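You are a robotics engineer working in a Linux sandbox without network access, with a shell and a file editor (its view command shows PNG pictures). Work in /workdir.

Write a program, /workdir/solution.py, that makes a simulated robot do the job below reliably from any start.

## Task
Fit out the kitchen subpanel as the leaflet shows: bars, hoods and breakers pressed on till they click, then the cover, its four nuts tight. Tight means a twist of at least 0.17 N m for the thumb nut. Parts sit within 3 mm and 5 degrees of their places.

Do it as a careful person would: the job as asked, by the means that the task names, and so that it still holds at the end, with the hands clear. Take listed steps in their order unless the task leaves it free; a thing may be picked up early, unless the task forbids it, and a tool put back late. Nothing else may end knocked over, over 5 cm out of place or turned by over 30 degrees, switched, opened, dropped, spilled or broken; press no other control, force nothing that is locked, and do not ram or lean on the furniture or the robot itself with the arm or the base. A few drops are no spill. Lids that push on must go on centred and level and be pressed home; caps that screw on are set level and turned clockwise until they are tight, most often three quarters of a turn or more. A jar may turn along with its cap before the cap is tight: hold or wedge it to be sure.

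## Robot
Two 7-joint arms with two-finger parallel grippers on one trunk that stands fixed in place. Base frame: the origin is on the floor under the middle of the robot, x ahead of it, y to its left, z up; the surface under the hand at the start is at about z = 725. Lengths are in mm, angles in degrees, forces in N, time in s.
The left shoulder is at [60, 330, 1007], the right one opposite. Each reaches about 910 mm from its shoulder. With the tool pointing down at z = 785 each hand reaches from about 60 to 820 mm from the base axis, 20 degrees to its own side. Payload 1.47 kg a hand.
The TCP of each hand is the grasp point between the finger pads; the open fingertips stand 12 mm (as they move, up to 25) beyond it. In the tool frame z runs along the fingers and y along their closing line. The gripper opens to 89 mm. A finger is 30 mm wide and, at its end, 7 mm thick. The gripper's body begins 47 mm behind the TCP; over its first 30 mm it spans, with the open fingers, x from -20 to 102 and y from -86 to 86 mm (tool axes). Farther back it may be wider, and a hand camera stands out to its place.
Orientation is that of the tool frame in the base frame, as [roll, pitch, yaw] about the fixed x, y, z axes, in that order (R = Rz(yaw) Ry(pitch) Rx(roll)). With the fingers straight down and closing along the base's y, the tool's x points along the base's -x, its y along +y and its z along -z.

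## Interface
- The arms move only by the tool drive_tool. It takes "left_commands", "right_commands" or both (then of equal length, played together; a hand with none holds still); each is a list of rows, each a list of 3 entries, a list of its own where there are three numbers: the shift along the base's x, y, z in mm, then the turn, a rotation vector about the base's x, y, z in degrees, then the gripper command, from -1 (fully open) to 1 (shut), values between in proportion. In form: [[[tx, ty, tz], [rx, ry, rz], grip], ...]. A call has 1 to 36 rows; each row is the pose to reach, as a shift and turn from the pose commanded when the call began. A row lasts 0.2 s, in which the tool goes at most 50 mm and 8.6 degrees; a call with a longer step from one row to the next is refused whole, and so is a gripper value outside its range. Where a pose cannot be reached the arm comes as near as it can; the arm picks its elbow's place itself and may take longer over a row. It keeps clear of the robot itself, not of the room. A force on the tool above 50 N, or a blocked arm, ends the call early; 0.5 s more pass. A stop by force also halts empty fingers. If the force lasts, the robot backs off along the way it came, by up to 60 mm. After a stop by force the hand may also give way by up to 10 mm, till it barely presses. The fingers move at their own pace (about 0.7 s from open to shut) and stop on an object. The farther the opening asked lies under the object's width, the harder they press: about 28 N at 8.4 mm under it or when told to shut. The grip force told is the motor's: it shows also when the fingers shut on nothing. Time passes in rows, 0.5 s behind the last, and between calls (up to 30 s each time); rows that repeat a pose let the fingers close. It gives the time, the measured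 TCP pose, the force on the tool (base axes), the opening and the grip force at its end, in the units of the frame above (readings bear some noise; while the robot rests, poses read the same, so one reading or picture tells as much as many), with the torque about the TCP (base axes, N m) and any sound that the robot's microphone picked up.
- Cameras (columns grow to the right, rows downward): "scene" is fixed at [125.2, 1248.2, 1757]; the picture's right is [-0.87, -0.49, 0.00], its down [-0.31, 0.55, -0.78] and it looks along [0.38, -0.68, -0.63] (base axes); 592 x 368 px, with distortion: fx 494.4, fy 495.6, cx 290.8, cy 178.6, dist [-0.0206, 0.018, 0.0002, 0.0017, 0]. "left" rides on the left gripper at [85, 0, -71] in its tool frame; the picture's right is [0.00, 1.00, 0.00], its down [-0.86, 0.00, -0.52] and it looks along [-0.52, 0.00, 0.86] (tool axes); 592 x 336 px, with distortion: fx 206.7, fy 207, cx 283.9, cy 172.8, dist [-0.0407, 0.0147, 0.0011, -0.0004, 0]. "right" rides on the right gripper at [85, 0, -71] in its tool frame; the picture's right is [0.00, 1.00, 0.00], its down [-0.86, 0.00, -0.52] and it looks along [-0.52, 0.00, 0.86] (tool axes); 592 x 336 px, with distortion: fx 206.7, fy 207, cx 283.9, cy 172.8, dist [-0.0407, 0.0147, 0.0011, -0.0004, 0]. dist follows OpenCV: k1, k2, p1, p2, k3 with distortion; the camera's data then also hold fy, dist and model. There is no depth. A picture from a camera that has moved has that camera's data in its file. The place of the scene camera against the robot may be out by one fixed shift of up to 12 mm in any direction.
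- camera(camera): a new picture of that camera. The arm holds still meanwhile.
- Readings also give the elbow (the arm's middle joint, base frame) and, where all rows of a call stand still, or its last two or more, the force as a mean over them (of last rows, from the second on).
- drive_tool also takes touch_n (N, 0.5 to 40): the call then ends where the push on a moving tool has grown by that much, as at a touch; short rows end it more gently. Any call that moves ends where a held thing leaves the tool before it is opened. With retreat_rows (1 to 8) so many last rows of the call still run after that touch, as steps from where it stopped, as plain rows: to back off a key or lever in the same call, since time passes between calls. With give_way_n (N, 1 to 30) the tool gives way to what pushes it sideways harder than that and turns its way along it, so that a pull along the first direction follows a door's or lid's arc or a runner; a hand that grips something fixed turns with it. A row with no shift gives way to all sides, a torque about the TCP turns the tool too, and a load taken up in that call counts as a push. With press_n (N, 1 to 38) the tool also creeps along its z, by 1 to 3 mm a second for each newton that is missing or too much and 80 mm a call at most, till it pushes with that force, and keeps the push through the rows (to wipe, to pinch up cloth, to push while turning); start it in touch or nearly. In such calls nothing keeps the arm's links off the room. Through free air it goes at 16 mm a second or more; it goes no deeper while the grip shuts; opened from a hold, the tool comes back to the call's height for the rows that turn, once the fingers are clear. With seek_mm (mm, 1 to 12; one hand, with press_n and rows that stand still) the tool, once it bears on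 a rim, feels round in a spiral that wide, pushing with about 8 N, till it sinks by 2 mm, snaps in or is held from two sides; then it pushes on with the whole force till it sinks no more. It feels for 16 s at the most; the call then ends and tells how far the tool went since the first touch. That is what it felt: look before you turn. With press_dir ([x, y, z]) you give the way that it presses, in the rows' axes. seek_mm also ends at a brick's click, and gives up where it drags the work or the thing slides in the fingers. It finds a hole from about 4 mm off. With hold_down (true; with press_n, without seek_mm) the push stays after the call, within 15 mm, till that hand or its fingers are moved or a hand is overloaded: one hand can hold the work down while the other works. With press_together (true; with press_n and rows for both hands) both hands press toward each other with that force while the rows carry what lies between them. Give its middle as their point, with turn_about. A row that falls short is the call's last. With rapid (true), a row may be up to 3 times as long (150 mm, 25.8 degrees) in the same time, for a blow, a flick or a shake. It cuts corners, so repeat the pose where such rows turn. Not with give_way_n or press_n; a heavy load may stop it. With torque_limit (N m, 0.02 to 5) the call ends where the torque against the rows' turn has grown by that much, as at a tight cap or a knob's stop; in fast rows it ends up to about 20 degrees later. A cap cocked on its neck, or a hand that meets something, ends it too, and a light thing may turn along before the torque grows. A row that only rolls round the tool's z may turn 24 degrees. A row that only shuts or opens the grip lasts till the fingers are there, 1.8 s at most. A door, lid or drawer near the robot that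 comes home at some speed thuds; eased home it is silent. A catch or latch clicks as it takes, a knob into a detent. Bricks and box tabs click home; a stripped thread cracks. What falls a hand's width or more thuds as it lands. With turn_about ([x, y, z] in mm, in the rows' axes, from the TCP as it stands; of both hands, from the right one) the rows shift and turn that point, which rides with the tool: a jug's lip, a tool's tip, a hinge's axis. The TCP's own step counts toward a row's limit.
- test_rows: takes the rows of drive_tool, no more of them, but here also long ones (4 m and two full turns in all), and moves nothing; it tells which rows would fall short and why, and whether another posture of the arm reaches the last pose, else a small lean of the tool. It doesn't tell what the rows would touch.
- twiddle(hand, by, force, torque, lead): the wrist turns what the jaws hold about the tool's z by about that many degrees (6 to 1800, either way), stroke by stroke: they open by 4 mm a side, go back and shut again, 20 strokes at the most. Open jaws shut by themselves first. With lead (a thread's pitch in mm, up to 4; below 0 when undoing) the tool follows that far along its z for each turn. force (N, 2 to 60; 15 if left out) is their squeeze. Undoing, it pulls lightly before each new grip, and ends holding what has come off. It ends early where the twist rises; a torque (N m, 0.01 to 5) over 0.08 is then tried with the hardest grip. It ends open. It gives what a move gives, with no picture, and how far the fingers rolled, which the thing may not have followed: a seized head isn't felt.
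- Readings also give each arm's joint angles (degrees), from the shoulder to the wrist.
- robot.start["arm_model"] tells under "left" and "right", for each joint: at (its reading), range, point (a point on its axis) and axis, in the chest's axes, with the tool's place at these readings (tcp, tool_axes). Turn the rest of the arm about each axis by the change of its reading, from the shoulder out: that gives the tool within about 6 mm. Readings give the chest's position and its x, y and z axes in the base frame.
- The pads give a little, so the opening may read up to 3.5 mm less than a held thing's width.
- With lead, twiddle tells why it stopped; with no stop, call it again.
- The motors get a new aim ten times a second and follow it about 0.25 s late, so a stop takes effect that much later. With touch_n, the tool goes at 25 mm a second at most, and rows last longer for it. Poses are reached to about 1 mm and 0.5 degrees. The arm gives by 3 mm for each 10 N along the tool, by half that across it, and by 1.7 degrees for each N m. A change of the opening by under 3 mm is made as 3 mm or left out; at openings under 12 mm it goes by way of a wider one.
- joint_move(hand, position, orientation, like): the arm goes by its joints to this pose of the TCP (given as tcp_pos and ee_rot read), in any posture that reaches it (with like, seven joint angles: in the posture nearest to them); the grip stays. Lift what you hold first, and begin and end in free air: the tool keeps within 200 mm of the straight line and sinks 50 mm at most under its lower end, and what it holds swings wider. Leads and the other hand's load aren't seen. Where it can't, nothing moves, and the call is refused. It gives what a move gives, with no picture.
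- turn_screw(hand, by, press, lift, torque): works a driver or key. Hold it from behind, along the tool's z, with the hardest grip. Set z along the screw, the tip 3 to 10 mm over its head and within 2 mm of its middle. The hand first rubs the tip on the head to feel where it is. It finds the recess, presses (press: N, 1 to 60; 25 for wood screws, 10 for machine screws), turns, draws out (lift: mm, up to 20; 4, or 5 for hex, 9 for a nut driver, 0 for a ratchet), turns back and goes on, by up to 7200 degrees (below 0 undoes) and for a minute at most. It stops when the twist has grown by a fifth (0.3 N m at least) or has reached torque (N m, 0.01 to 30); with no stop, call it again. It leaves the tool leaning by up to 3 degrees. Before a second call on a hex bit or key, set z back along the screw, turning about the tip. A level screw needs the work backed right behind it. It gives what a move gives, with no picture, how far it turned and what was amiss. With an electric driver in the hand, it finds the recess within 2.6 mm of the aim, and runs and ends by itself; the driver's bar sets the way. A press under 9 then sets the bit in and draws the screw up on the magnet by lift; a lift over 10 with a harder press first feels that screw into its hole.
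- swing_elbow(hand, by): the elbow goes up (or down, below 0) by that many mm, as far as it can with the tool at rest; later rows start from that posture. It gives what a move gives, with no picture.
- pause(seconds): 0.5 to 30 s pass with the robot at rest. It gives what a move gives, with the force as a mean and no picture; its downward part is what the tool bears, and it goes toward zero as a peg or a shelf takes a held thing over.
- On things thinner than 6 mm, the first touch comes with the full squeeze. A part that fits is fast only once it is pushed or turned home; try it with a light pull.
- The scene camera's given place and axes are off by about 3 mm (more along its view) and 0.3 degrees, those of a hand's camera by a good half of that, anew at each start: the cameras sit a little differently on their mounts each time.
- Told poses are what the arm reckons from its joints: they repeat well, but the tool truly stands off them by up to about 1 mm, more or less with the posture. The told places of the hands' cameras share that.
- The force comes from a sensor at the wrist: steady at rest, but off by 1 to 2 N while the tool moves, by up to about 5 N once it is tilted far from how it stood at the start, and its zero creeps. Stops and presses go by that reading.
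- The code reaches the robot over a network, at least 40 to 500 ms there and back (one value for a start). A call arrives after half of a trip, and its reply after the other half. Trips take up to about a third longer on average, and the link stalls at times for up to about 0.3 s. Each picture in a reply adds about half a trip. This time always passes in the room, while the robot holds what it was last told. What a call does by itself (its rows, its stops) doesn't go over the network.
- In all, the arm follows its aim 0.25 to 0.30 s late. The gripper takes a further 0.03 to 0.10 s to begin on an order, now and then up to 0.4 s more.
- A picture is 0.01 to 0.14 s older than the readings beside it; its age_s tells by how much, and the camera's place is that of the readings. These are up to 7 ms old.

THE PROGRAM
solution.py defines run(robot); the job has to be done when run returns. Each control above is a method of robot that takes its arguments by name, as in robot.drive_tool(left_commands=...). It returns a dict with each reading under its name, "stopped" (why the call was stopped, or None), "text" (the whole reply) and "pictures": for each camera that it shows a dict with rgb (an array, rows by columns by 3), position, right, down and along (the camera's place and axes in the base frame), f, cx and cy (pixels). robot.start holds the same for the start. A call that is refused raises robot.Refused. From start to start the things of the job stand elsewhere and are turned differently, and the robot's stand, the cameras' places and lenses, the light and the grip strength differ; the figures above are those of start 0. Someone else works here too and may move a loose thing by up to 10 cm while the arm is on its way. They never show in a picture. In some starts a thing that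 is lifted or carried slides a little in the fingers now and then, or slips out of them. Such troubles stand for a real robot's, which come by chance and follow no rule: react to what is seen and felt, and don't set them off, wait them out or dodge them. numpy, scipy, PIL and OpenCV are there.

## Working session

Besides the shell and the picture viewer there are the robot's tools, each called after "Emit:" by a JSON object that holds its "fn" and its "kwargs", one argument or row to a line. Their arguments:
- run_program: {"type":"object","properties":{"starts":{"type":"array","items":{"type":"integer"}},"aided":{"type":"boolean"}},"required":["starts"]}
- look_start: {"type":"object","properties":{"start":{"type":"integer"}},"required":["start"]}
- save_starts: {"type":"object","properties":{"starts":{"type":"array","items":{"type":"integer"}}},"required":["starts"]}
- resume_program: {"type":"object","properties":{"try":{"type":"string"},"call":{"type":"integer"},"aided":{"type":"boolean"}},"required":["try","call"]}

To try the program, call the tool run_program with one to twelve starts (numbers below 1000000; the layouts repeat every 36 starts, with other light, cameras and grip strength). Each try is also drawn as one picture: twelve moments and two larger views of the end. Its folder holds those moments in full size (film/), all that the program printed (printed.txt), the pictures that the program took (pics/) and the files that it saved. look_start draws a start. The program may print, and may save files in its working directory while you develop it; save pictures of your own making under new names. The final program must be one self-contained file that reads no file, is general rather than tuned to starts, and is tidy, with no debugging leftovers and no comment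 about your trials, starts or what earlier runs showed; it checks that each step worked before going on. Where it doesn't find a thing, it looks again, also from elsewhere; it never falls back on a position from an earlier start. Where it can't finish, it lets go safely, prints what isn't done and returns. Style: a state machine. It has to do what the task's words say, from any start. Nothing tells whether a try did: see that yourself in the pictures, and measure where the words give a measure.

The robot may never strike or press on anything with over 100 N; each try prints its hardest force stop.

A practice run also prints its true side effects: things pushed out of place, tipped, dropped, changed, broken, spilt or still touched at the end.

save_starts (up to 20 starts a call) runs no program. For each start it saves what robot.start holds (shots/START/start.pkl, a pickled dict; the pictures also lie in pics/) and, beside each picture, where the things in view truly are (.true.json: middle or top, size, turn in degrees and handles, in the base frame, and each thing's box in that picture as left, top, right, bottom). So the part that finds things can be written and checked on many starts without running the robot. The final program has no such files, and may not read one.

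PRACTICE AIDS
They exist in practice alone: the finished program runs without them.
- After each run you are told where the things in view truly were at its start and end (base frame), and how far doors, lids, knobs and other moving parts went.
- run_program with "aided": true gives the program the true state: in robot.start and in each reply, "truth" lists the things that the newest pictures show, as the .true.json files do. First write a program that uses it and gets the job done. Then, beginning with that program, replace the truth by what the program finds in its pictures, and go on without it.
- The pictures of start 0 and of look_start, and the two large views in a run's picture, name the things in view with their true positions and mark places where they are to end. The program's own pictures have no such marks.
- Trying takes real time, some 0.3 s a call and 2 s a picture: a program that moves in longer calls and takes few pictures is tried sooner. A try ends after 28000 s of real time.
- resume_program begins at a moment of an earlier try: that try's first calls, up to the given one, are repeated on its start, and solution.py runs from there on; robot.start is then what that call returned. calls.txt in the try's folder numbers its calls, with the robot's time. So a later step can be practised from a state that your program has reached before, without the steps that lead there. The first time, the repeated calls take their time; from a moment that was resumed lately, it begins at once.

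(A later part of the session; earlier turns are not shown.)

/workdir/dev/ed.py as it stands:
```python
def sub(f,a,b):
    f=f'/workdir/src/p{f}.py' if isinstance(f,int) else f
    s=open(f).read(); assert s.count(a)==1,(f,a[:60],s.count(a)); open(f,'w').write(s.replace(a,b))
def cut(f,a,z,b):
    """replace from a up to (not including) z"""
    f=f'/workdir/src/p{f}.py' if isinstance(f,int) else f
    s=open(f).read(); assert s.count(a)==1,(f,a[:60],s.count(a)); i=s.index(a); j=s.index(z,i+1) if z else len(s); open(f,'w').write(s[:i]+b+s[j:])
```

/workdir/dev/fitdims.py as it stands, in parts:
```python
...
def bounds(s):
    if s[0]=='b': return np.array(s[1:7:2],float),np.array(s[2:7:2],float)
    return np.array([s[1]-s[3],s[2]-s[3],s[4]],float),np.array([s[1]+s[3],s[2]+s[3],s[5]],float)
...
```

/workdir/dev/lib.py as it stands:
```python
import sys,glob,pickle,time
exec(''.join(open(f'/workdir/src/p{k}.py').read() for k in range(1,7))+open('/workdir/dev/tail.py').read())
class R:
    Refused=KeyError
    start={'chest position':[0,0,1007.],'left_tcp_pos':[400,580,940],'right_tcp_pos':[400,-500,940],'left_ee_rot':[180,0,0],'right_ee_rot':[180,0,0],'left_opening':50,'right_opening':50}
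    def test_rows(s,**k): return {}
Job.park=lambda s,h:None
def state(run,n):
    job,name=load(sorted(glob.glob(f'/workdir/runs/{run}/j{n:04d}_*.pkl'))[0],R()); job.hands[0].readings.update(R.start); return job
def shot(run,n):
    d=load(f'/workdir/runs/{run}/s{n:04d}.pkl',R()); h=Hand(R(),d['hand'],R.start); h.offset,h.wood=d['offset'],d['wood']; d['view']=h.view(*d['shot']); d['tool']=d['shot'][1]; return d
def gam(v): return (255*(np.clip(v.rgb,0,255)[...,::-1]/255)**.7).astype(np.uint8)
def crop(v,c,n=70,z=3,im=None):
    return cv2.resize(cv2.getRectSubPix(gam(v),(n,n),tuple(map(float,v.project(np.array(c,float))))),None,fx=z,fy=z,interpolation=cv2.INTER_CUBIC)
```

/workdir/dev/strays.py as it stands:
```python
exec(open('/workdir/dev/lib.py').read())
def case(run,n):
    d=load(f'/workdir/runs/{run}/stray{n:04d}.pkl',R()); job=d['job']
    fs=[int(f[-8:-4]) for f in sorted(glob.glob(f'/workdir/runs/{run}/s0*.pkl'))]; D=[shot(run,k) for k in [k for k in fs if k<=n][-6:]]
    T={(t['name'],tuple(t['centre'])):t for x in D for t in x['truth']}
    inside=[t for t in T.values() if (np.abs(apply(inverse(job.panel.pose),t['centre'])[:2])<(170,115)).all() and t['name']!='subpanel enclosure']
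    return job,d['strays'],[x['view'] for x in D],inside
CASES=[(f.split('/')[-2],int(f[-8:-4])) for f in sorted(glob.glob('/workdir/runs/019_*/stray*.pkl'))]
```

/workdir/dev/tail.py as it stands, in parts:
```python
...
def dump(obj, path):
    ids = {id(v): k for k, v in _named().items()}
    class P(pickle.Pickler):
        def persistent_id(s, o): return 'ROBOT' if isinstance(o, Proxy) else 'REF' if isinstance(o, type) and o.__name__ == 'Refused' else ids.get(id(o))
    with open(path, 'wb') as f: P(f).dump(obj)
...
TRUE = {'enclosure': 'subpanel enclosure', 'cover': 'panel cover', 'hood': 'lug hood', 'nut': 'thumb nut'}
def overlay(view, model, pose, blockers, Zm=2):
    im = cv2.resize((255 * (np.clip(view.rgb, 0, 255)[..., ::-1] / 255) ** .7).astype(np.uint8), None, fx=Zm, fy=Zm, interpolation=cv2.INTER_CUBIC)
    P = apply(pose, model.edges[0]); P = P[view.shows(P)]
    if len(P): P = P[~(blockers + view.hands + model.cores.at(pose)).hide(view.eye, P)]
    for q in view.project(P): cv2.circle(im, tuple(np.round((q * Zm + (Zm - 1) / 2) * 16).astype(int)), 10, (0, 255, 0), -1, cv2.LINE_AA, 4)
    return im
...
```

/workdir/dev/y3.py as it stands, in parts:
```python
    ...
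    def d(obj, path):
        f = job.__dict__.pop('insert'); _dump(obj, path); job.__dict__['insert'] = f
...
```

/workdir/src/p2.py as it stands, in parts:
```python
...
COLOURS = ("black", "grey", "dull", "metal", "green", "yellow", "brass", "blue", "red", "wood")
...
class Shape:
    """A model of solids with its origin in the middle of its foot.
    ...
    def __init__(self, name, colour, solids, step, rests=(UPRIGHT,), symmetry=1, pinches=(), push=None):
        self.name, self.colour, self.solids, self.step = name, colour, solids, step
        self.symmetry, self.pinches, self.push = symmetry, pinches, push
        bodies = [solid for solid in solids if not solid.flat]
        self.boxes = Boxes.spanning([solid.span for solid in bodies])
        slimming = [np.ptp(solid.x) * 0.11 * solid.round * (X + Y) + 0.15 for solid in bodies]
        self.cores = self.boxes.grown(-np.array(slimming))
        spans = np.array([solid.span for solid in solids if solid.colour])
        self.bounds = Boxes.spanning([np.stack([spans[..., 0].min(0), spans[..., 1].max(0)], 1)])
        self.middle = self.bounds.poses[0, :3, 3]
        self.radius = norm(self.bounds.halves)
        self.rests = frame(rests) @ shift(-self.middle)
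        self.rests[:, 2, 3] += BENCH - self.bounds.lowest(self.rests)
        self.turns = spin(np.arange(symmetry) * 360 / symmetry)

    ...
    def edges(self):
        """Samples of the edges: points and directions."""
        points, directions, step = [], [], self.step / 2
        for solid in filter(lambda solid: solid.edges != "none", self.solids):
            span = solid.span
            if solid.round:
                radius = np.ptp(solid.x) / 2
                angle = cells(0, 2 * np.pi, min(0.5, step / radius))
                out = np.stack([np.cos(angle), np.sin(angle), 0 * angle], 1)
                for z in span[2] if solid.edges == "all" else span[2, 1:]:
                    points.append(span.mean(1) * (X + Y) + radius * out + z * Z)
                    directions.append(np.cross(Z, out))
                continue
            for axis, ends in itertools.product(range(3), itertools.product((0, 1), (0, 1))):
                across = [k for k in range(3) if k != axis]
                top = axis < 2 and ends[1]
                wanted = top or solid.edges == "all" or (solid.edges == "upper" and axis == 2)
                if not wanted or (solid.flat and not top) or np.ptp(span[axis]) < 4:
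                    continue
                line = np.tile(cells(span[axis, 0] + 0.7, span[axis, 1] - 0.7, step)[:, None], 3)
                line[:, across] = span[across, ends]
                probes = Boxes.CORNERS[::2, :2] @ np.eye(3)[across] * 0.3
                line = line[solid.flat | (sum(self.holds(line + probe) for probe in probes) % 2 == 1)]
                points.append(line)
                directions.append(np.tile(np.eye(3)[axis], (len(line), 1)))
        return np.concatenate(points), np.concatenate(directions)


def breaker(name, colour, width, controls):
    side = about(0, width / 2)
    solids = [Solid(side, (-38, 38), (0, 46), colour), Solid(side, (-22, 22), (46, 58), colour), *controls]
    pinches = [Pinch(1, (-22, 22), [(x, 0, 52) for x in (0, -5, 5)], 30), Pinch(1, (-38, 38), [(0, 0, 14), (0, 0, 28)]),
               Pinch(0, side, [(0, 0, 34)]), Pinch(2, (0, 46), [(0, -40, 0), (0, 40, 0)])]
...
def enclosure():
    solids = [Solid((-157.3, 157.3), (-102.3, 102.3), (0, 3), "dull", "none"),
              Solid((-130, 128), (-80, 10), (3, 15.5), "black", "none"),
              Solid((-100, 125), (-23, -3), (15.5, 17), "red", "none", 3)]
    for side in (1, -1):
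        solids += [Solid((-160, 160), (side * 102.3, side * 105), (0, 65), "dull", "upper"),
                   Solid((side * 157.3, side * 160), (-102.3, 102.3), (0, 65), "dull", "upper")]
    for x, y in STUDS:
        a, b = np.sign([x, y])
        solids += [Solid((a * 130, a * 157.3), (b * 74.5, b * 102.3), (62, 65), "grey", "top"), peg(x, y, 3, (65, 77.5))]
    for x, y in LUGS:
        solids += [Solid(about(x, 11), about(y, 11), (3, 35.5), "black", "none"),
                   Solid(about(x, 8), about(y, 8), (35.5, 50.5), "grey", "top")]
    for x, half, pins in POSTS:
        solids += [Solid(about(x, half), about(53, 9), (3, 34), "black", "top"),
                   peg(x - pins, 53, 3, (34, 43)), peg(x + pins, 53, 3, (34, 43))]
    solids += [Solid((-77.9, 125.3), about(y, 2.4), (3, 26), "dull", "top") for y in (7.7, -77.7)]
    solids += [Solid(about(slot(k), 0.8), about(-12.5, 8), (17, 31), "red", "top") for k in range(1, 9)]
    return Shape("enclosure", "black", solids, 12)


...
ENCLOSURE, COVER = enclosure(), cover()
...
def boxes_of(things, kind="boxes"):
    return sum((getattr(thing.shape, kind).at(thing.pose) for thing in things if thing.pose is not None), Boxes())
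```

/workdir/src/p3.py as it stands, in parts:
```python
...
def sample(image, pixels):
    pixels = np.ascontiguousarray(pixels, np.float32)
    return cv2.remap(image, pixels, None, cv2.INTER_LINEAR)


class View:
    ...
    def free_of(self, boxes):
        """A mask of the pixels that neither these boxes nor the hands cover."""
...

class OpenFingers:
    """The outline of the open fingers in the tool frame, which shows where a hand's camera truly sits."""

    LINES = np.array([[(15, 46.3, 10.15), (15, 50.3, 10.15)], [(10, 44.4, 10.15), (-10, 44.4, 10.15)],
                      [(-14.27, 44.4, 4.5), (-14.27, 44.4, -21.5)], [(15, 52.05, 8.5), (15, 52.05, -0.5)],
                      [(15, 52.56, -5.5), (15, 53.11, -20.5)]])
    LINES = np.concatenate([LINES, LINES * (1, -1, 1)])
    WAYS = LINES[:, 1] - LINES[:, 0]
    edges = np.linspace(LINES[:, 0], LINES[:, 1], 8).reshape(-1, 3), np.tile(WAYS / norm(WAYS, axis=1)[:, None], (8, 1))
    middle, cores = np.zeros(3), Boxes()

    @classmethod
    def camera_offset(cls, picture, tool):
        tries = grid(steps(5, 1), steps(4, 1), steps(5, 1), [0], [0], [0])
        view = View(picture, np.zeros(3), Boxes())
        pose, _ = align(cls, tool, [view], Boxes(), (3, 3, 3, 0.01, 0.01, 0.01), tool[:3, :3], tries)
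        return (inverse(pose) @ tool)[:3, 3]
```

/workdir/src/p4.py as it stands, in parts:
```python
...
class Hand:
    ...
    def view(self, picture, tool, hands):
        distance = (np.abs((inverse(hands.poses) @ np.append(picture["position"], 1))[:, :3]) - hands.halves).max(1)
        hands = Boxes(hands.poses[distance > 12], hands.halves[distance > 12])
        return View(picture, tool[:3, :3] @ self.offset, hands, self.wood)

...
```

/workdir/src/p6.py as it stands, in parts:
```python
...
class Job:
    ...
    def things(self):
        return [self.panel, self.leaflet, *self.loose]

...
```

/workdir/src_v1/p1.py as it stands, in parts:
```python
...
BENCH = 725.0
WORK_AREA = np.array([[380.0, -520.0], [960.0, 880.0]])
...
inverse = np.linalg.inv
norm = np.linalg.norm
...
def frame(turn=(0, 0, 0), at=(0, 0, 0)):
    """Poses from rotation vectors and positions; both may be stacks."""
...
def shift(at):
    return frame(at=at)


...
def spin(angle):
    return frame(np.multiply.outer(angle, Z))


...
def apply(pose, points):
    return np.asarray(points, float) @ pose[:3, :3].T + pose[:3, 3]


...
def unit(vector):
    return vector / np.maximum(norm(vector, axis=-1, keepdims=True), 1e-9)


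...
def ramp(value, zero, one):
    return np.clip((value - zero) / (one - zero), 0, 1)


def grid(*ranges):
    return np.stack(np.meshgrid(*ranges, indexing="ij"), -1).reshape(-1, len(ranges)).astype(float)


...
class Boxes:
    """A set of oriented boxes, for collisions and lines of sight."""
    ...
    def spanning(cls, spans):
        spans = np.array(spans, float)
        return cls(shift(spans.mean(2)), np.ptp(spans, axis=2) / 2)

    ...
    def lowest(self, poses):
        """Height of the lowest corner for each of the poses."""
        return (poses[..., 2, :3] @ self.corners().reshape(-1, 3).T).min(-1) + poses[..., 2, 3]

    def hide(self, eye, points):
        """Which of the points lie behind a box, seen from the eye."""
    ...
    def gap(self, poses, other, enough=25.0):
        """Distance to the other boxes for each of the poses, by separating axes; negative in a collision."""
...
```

View /workdir/v/a.png

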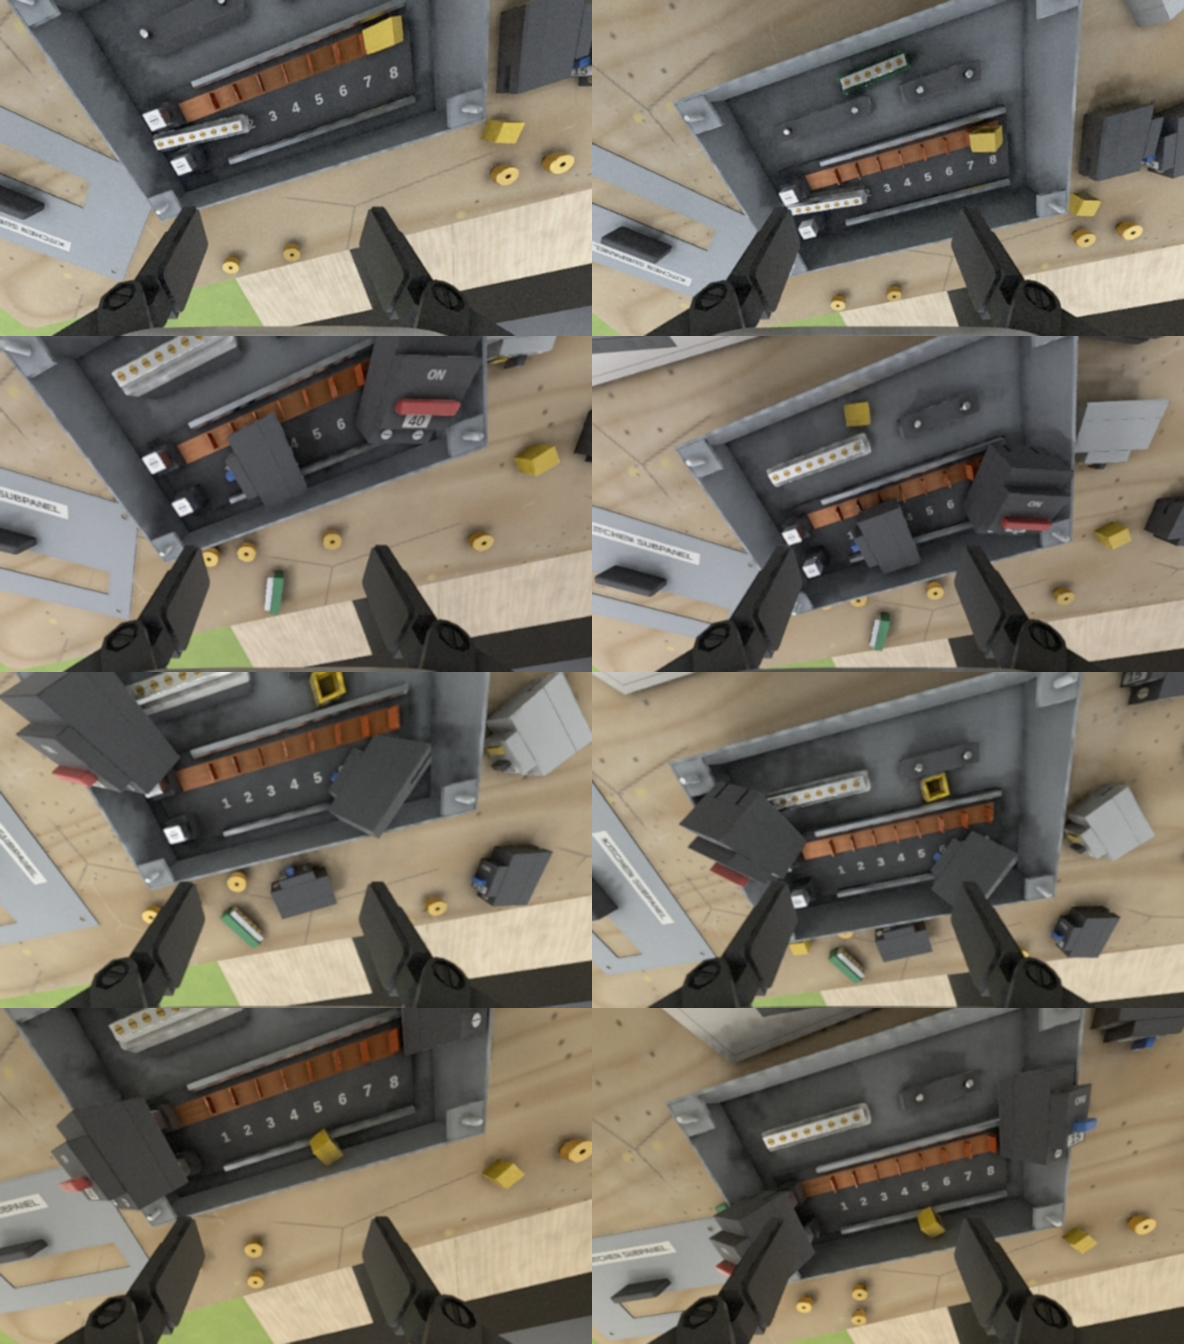

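```bash
cd /workdir && PYTHONPATH=dev python3 - <<'EOF'
from ed import *
sub(2,'''        self.boxes = Boxes.spanning([solid.span for solid in bodies])
''','''        self.boxes = Boxes.spanning([solid.span for solid in bodies])
        self.tints = [COLOURS.index(solid.colour or "metal") for solid in bodies]
''')
sub(2,'''(0, 3), "dull", "none"),''','''(0, 3), "black", "none"),''')
sub(2,'''        return np.concatenate(points), np.concatenate(directions)
''','''        return np.concatenate(points), np.concatenate(directions)

    @cached_property
    def edges_seen(self):
        """Which samples of the edges show from each direction."""
        return np.array([~self.cores.hide(1e4 * direction, self.edges[0]) for direction in self.DIRECTIONS])
''')
sub(3,'''class OpenFingers:''','''class Backdrop:
    """What a view shows beyond the known things: their depth, the colours they don't explain, and the edges."""

    def __init__(self, view, things):
        self.view = view
        self.rays = grid(*map(np.arange, view.size[::-1]), [1])[:, [1, 0, 2]].reshape(*view.size[::-1], 3)
        self.rays = self.rays @ inverse(view.matrix[:, :3]).T
        self.depth = ((view.eye[2] - BENCH) / np.maximum(-self.rays[..., 2], 0.05)).astype(np.float32)
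        tint = np.full(self.depth.shape, COLOURS.index("wood"))
        boxes = boxes_of(things)
        for pose, half, corners, colour in zip(boxes.poses, boxes.halves, boxes.corners(),
                                               [colour for thing in things for colour in thing.shape.tints]):
            pixels = np.clip(view.project(corners), 0, view.size).astype(int)
            window = tuple(slice(low, high + 1) for low, high in zip(pixels.min(0), pixels.max(0)))[::-1]
            start, rays = (view.eye - pose[:3, 3]) @ pose[:3, :3], self.rays[window] @ pose[:3, :3] + 1e-9
            enter, leave = (-start - half * np.sign(rays)) / rays, (-start + half * np.sign(rays)) / rays
            hit = (enter.max(2) < leave.min(2)) & (enter.max(2) < self.depth[window])
            self.depth[window][hit], tint[window][hit] = enter.max(2)[hit], colour
        self.depth *= view.free_of(Boxes())
        expected = [cv2.dilate((tint == k).astype(np.float32), np.ones((7, 7))) for k in range(len(COLOURS))]
        explained = ramp((expected * (view.colours + 1)).max(0), 0.4, 1.2)
        xx, xy, yy, gain = np.moveaxis(view.slopes, -1, 0)
        strength = ramp(np.sqrt(xx + yy) * gain, 1.5, 6)
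        self.colours = np.minimum(view.colours, np.maximum(view.colours, 0) * (1 - explained)).astype(np.float32)
        self.colours[COLOURS.index("black")] -= ramp(np.sqrt(xx + yy) * gain, 5, 10) / 2
        edges = np.stack([xx - yy, xy], -1) * (strength / (xx + yy + 1e-3))[..., None]
        self.edges = {blur: cv2.GaussianBlur(edges.astype(np.float32), (0, 0), blur) for blur in (3, 1.5, 0.5)}

    def project(self, poses, points):
        """Pixels of the points for each pose, and whether they lie in front of the known things."""
        u, v, depth = ((self.view.matrix @ poses).astype(np.float32) @ np.c_[points, np.ones(len(points))].T.astype(np.float32)).swapaxes(0, 1)
        pixels = np.stack([u, v], -1) / np.maximum(depth, 5)[..., None]
        return pixels, (depth > 5) & (cv2.remap(self.depth, pixels, None, cv2.INTER_NEAREST) > depth - 2)

    def merit(self, shape, poses, blur):
        """How much of the shape's colours and edges the view bears out in each pose."""
        points, normals, colours, areas = shape.skin
        eyes = np.einsum("nji,nj->ni", poses[:, :3, :3], self.view.eye - poses[:, :3, 3])
        sides = ((eyes - shape.middle) @ Shape.DIRECTIONS.T).argmax(1)
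        weights = np.maximum(unit(eyes - shape.middle) @ normals.T, 0) * areas[sides]
        pixels, seen = self.project(poses, points)
        pixels[..., 1] += colours * self.view.size[1]
        fits = (sample(self.colours.reshape(-1, self.view.size[0]), pixels) * seen * weights).sum(1) / weights.sum(1)
        points, directions = (part[::2] for part in shape.edges)
        pixels, seen = self.project(poses, points)
        x, y = np.moveaxis(self.project(poses, points + directions)[0] - pixels, -1, 0)
        found, shown = sample(self.edges[blur], pixels), shape.edges_seen[sides, ::2]
        met = (found[..., 0] * (y * y - x * x) - found[..., 1] * 2 * x * y) / (x * x + y * y + 0.05)
        return fits + 2 * (met * seen * shown).sum(1) / shown.sum(1)


def stray_spots(backdrops, colour, size):
    """Points over the bench at which several views show a patch of the colour that no known thing explains."""
    points, maps = [], [backdrop.colours[COLOURS.index(colour)] for backdrop in backdrops]
    for backdrop, fits in zip(backdrops, maps):
        _, _, stats, centres = cv2.connectedComponentsWithStats(((fits > 0.3) & (backdrop.depth > 0)).astype(np.uint8))
        for u, v in centres[1:][stats[1:, cv2.CC_STAT_AREA] > 8].round().astype(int):
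            ray, eye = backdrop.rays[v, u], backdrop.view.eye
            points.append(eye + np.outer((eye[2] - BENCH - np.arange(4, 130, 2)) / max(-ray[2], 0.3), ray))
    points = np.reshape(points, (-1, 3))
    points = points[((points[:, :2] > WORK_AREA[0]) & (points[:, :2] < WORK_AREA[1])).all(1)]
    votes = np.zeros(len(points))
    for backdrop, fits in zip(backdrops, maps) if len(points) else ():
        pixels, seen = backdrop.project(shift(points[:30000]), [0 * Z])
        near = ramp(norm(points - backdrop.view.eye, axis=1), 400, 200)
        votes += near * (sample(cv2.GaussianBlur(np.maximum(fits, -0.3), (0, 0), size / 3), pixels) * seen)[:, 0]
    spots = []
    while len(spots) < 3 and votes.max(initial=0) > 0.25:
        spots.append(points[votes.argmax()])
        votes[norm(points - spots[-1], axis=1) < max(2 * size, 25)] = 0
    return spots


def find_stray(shape, backdrops, obstacles):
    """The likeliest pose of a part that fell onto other things and lies there at any angle, with its merit."""
    random, best = np.random.default_rng(0), (0, None)
    points, _, colours, _ = shape.skin
    colours = np.where(colours == COLOURS.index("metal"), COLOURS.index("grey"), colours)
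    for colour in set(colours.astype(int)) - {COLOURS.index("black")}:
        patch = points[colours == colour]
        size = norm(patch.std(0))
        for spot in stray_spots(backdrops, COLOURS[colour], size):
            near = [backdrop for backdrop in backdrops if backdrop.project(shift([spot]), [0 * Z])[1].all()]
            near = sorted(near, key=lambda backdrop: norm(backdrop.view.eye - spot))[:5]

            def merits(poses, blur):
                flat = poses.reshape(-1, 4, 4)
                merit = sum(backdrop.merit(shape, flat, blur) for backdrop in near) / (len(near) + 1)
                return (merit - ramp(shape.bounds.lowest(flat), BENCH, BENCH - 20)).reshape(poses.shape[:-2])

            turns = Rotation.random(4000, random).as_rotvec(degrees=True) * (0.06 if shape is COVER else 1)
            poses = frame(turns, spot + random.normal(0, size / 4, (4000, 3))) @ spin(random.uniform(0, 360, 4000))
            poses = poses @ shift(-patch.mean(0))
            poses = poses[np.argsort(-merits(poses, 3))]
            for count, blur, reach in (100, 3, 5), (40, 1.5, 2.5), (10, 0.5, 1):
                poses = poses[:count]
                for _ in range(5):
                    moves = random.normal(0, reach, (count, 1200 // count, 6)) * np.repeat([0.6, 40 / shape.radius], 3)
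                    moves[:, 0] = 0
                    tries = poses[:, None] @ frame(moves[..., :3][..., ::-1] * 0 + moves[..., 3:], shape.middle + moves[..., :3]) @ shift(-shape.middle)
                    merit = merits(tries, blur)
                    poses, merit = tries[np.arange(count), merit.argmax(1)], merit.max(1)
                merit -= ramp(shape.boxes.gap(poses, obstacles, 1), -3, -15) / 2
                poses, merit = poses[np.argsort(-merit)], merit.max()
            best = max(best, (merit, poses[0]), key=lambda entry: entry[0])
    return best


class OpenFingers:''')
EOF
cat > dev/ts.py <<'EOF'
exec(open('/workdir/dev/strays.py').read())
sel=[CASES[int(a)] for a in sys.argv[2:]]; ims=[]
for run,n in sel:
    job,S,V,T=case(run,n); t0=time.time(); shape=S[-1]
    known=[t for t in job.things if t.pose is not None]
    B=[Backdrop(v,known) for v in V]; t1=time.time()
    merit,pose=find_stray(shape,B,boxes_of(known))
    if pose is None: print(run,n,shape.name,'NONE'); continue
    c=apply(pose,shape.middle); th=[t for t in T if t['name']==TRUE.get(shape.name,shape.name)]
    t=min(th,key=lambda t:norm(c-t['centre'])) if th else None
    print(CASES.index((run,n)),run[4:],n,shape.name,f'merit {merit:.2f} {t1-t0:.0f}+{time.time()-t1:.0f}s',c-t['centre'] if t else 'no truth',f'tilt {np.degrees(np.arccos(pose[2,2])):.0f}',t and t['tilt'],f'gap {shape.boxes.gap(pose,boxes_of(known))[0]:.1f}',flush=True)
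    pickle.dump(pose,open(f'/tmp/stray_{run}_{n}.pkl','wb'))
    v=min(V,key=lambda v:norm(v.project(c)-(296,130))); im=overlay(v,shape,pose,boxes_of(known,'cores'))
    ims.append(cv2.getRectSubPix(im,(300,300),tuple(map(float,v.project(c)*2))))
ims+=[np.zeros((300,300,3),np.uint8)]*(-len(ims)%4)
cv2.imwrite(f'/workdir/v/{sys.argv[1]}.png',np.vstack([np.hstack(ims[k:k+4]) for k in range(0,len(ims),4)]))
EOF
export OMP_NUM_THREADS=1 OPENBLAS_NUM_THREADS=1; (python3 dev/ts.py a $(seq 0 10) > /tmp/a.txt 2>&1 & python3 dev/ts.py b $(seq 11 21) > /tmp/b.txt 2>&1; wait); tail -n 14 /tmp/a.txt /tmp/b.txt
```

```text
==> /tmp/a.txt <==
Traceback (most recent call last):
  File "/workdir/dev/ts.py", line 6, in <module>
    B=[Backdrop(v,known) for v in V]; t1=time.time()
       ~~~~~~~~^^^^^^^^^
  File "<string>", line 772, in __init__
AttributeError: 'Shape' object has no attribute 'tints'

==> /tmp/b.txt <==
11 start4 114 ground bar merit 1.43 1+5s [0.2 0.4 1.5] tilt 1 0 gap 2.5
12 start4 135 hood merit 1.98 1+2s [ 0.5  0.1 -0.2] tilt 90 90 gap -2.1
Traceback (most recent call last):
  File "/workdir/dev/ts.py", line 6, in <module>
    B=[Backdrop(v,known) for v in V]; t1=time.time()
       ~~~~~~~~^^^^^^^^^
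  File "<string>", line 772, in __init__
AttributeError: 'Shape' object has no attribute 'tints'
```

```bash
cd /workdir && PYTHONPATH=dev python3 - <<'EOF'
from ed import *
sub('/workdir/dev/strays.py',"job=d['job']\n","job=d['job']; s=job.panel.shape; job.panel.shape=Shape('enclosure','black',ENCLOSURE.solids+s.solids[len(ENCLOSURE.solids):],12)\n")
sub(3,"moves[..., :3][..., ::-1] * 0 + moves[..., 3:]","moves[..., 3:]")
EOF
export OMP_NUM_THREADS=1 OPENBLAS_NUM_THREADS=1; (python3 dev/ts.py a $(seq 0 10) > /tmp/a.txt 2>&1 & python3 dev/ts.py b $(seq 11 21) > /tmp/b.txt 2>&1; wait); cat /tmp/a.txt /tmp/b.txt
```

```text
0 start1 199 single breaker merit 0.71 1+7s [ 0.5 -2.5  0.1] tilt 45 49 gap -1.7
1 start1 278 ground fault breaker merit 1.19 1+7s [-221.3   37.6  -29. ] tilt 89 0 gap -1.6
2 start11 46 neutral bar merit 1.31 1+5s [0.5 1.6 1.5] tilt 1 0 gap 0.9
3 start11 67 ground bar merit 1.68 1+6s [0.5 1.8 1.4] tilt 2 0 gap 1.9
4 start11 88 hood merit 1.12 1+1s [-0.7  2.   0.2] tilt 27 157 gap -0.8
5 start21 125 double breaker merit 0.96 1+12s [ 0.4  0.3 -0.3] tilt 30 30 gap -2.0
6 start21 147 hood merit 1.65 1+2s [ 0.5 -0.3 -0.4] tilt 84 98 gap -1.0
7 start21 215 single breaker merit 0.73 1+7s [ 0.4 -0.6 -0.1] tilt 18 20 gap -0.9
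8 start22 93 neutral bar merit 1.94 1+6s [-0.2  0.  -0.8] tilt 82 90 gap -1.9
9 start22 138 ground bar merit 1.49 1+9s [-0.8  0.6  1.6] tilt 89 90 gap -0.7
10 start4 57 neutral bar merit 1.00 1+5s [ 0.6 -1.3 -3.3] tilt 174 0 gap -5.1
11 start4 114 ground bar merit 1.43 1+5s [0.2 0.4 1.5] tilt 1 0 gap 2.5
12 start4 135 hood merit 1.98 1+2s [ 0.5  0.1 -0.2] tilt 90 90 gap -2.1
13 start6 91 double breaker merit 1.05 1+14s [ 0.7 -0.2 -0.1] tilt 18 18 gap -1.6
14 start6 112 hood merit 1.43 1+2s [1.4 0.5 1.9] tilt 90 90 gap 2.0
15 start6 145 single breaker merit 0.94 1+6s [-0.1  0.7  0.3] tilt 91 90 gap -1.5
16 start8 92 double breaker merit 0.97 1+13s [-1.2  0.6 -1.5] tilt 48 47 gap -4.2
17 start8 113 hood merit 1.64 1+2s [-0.9  0.2  3.4] tilt 8 180 gap 2.1
18 start8 147 single breaker merit 0.82 1+6s [-1.2  0.2 -1.4] tilt 138 138 gap -3.1
19 start9 124 double breaker merit 0.92 1+12s [-0.1 -0.8 -1.3] tilt 21 21 gap -2.9
20 start9 146 hood merit 0.71 1+1s [-1.1  0.2  0.6] tilt 93 90 gap -0.8
21 start9 179 single breaker merit 0.85 1+6s [ 0.5 -0.7 -0. ] tilt 90 90 gap -1.5
```

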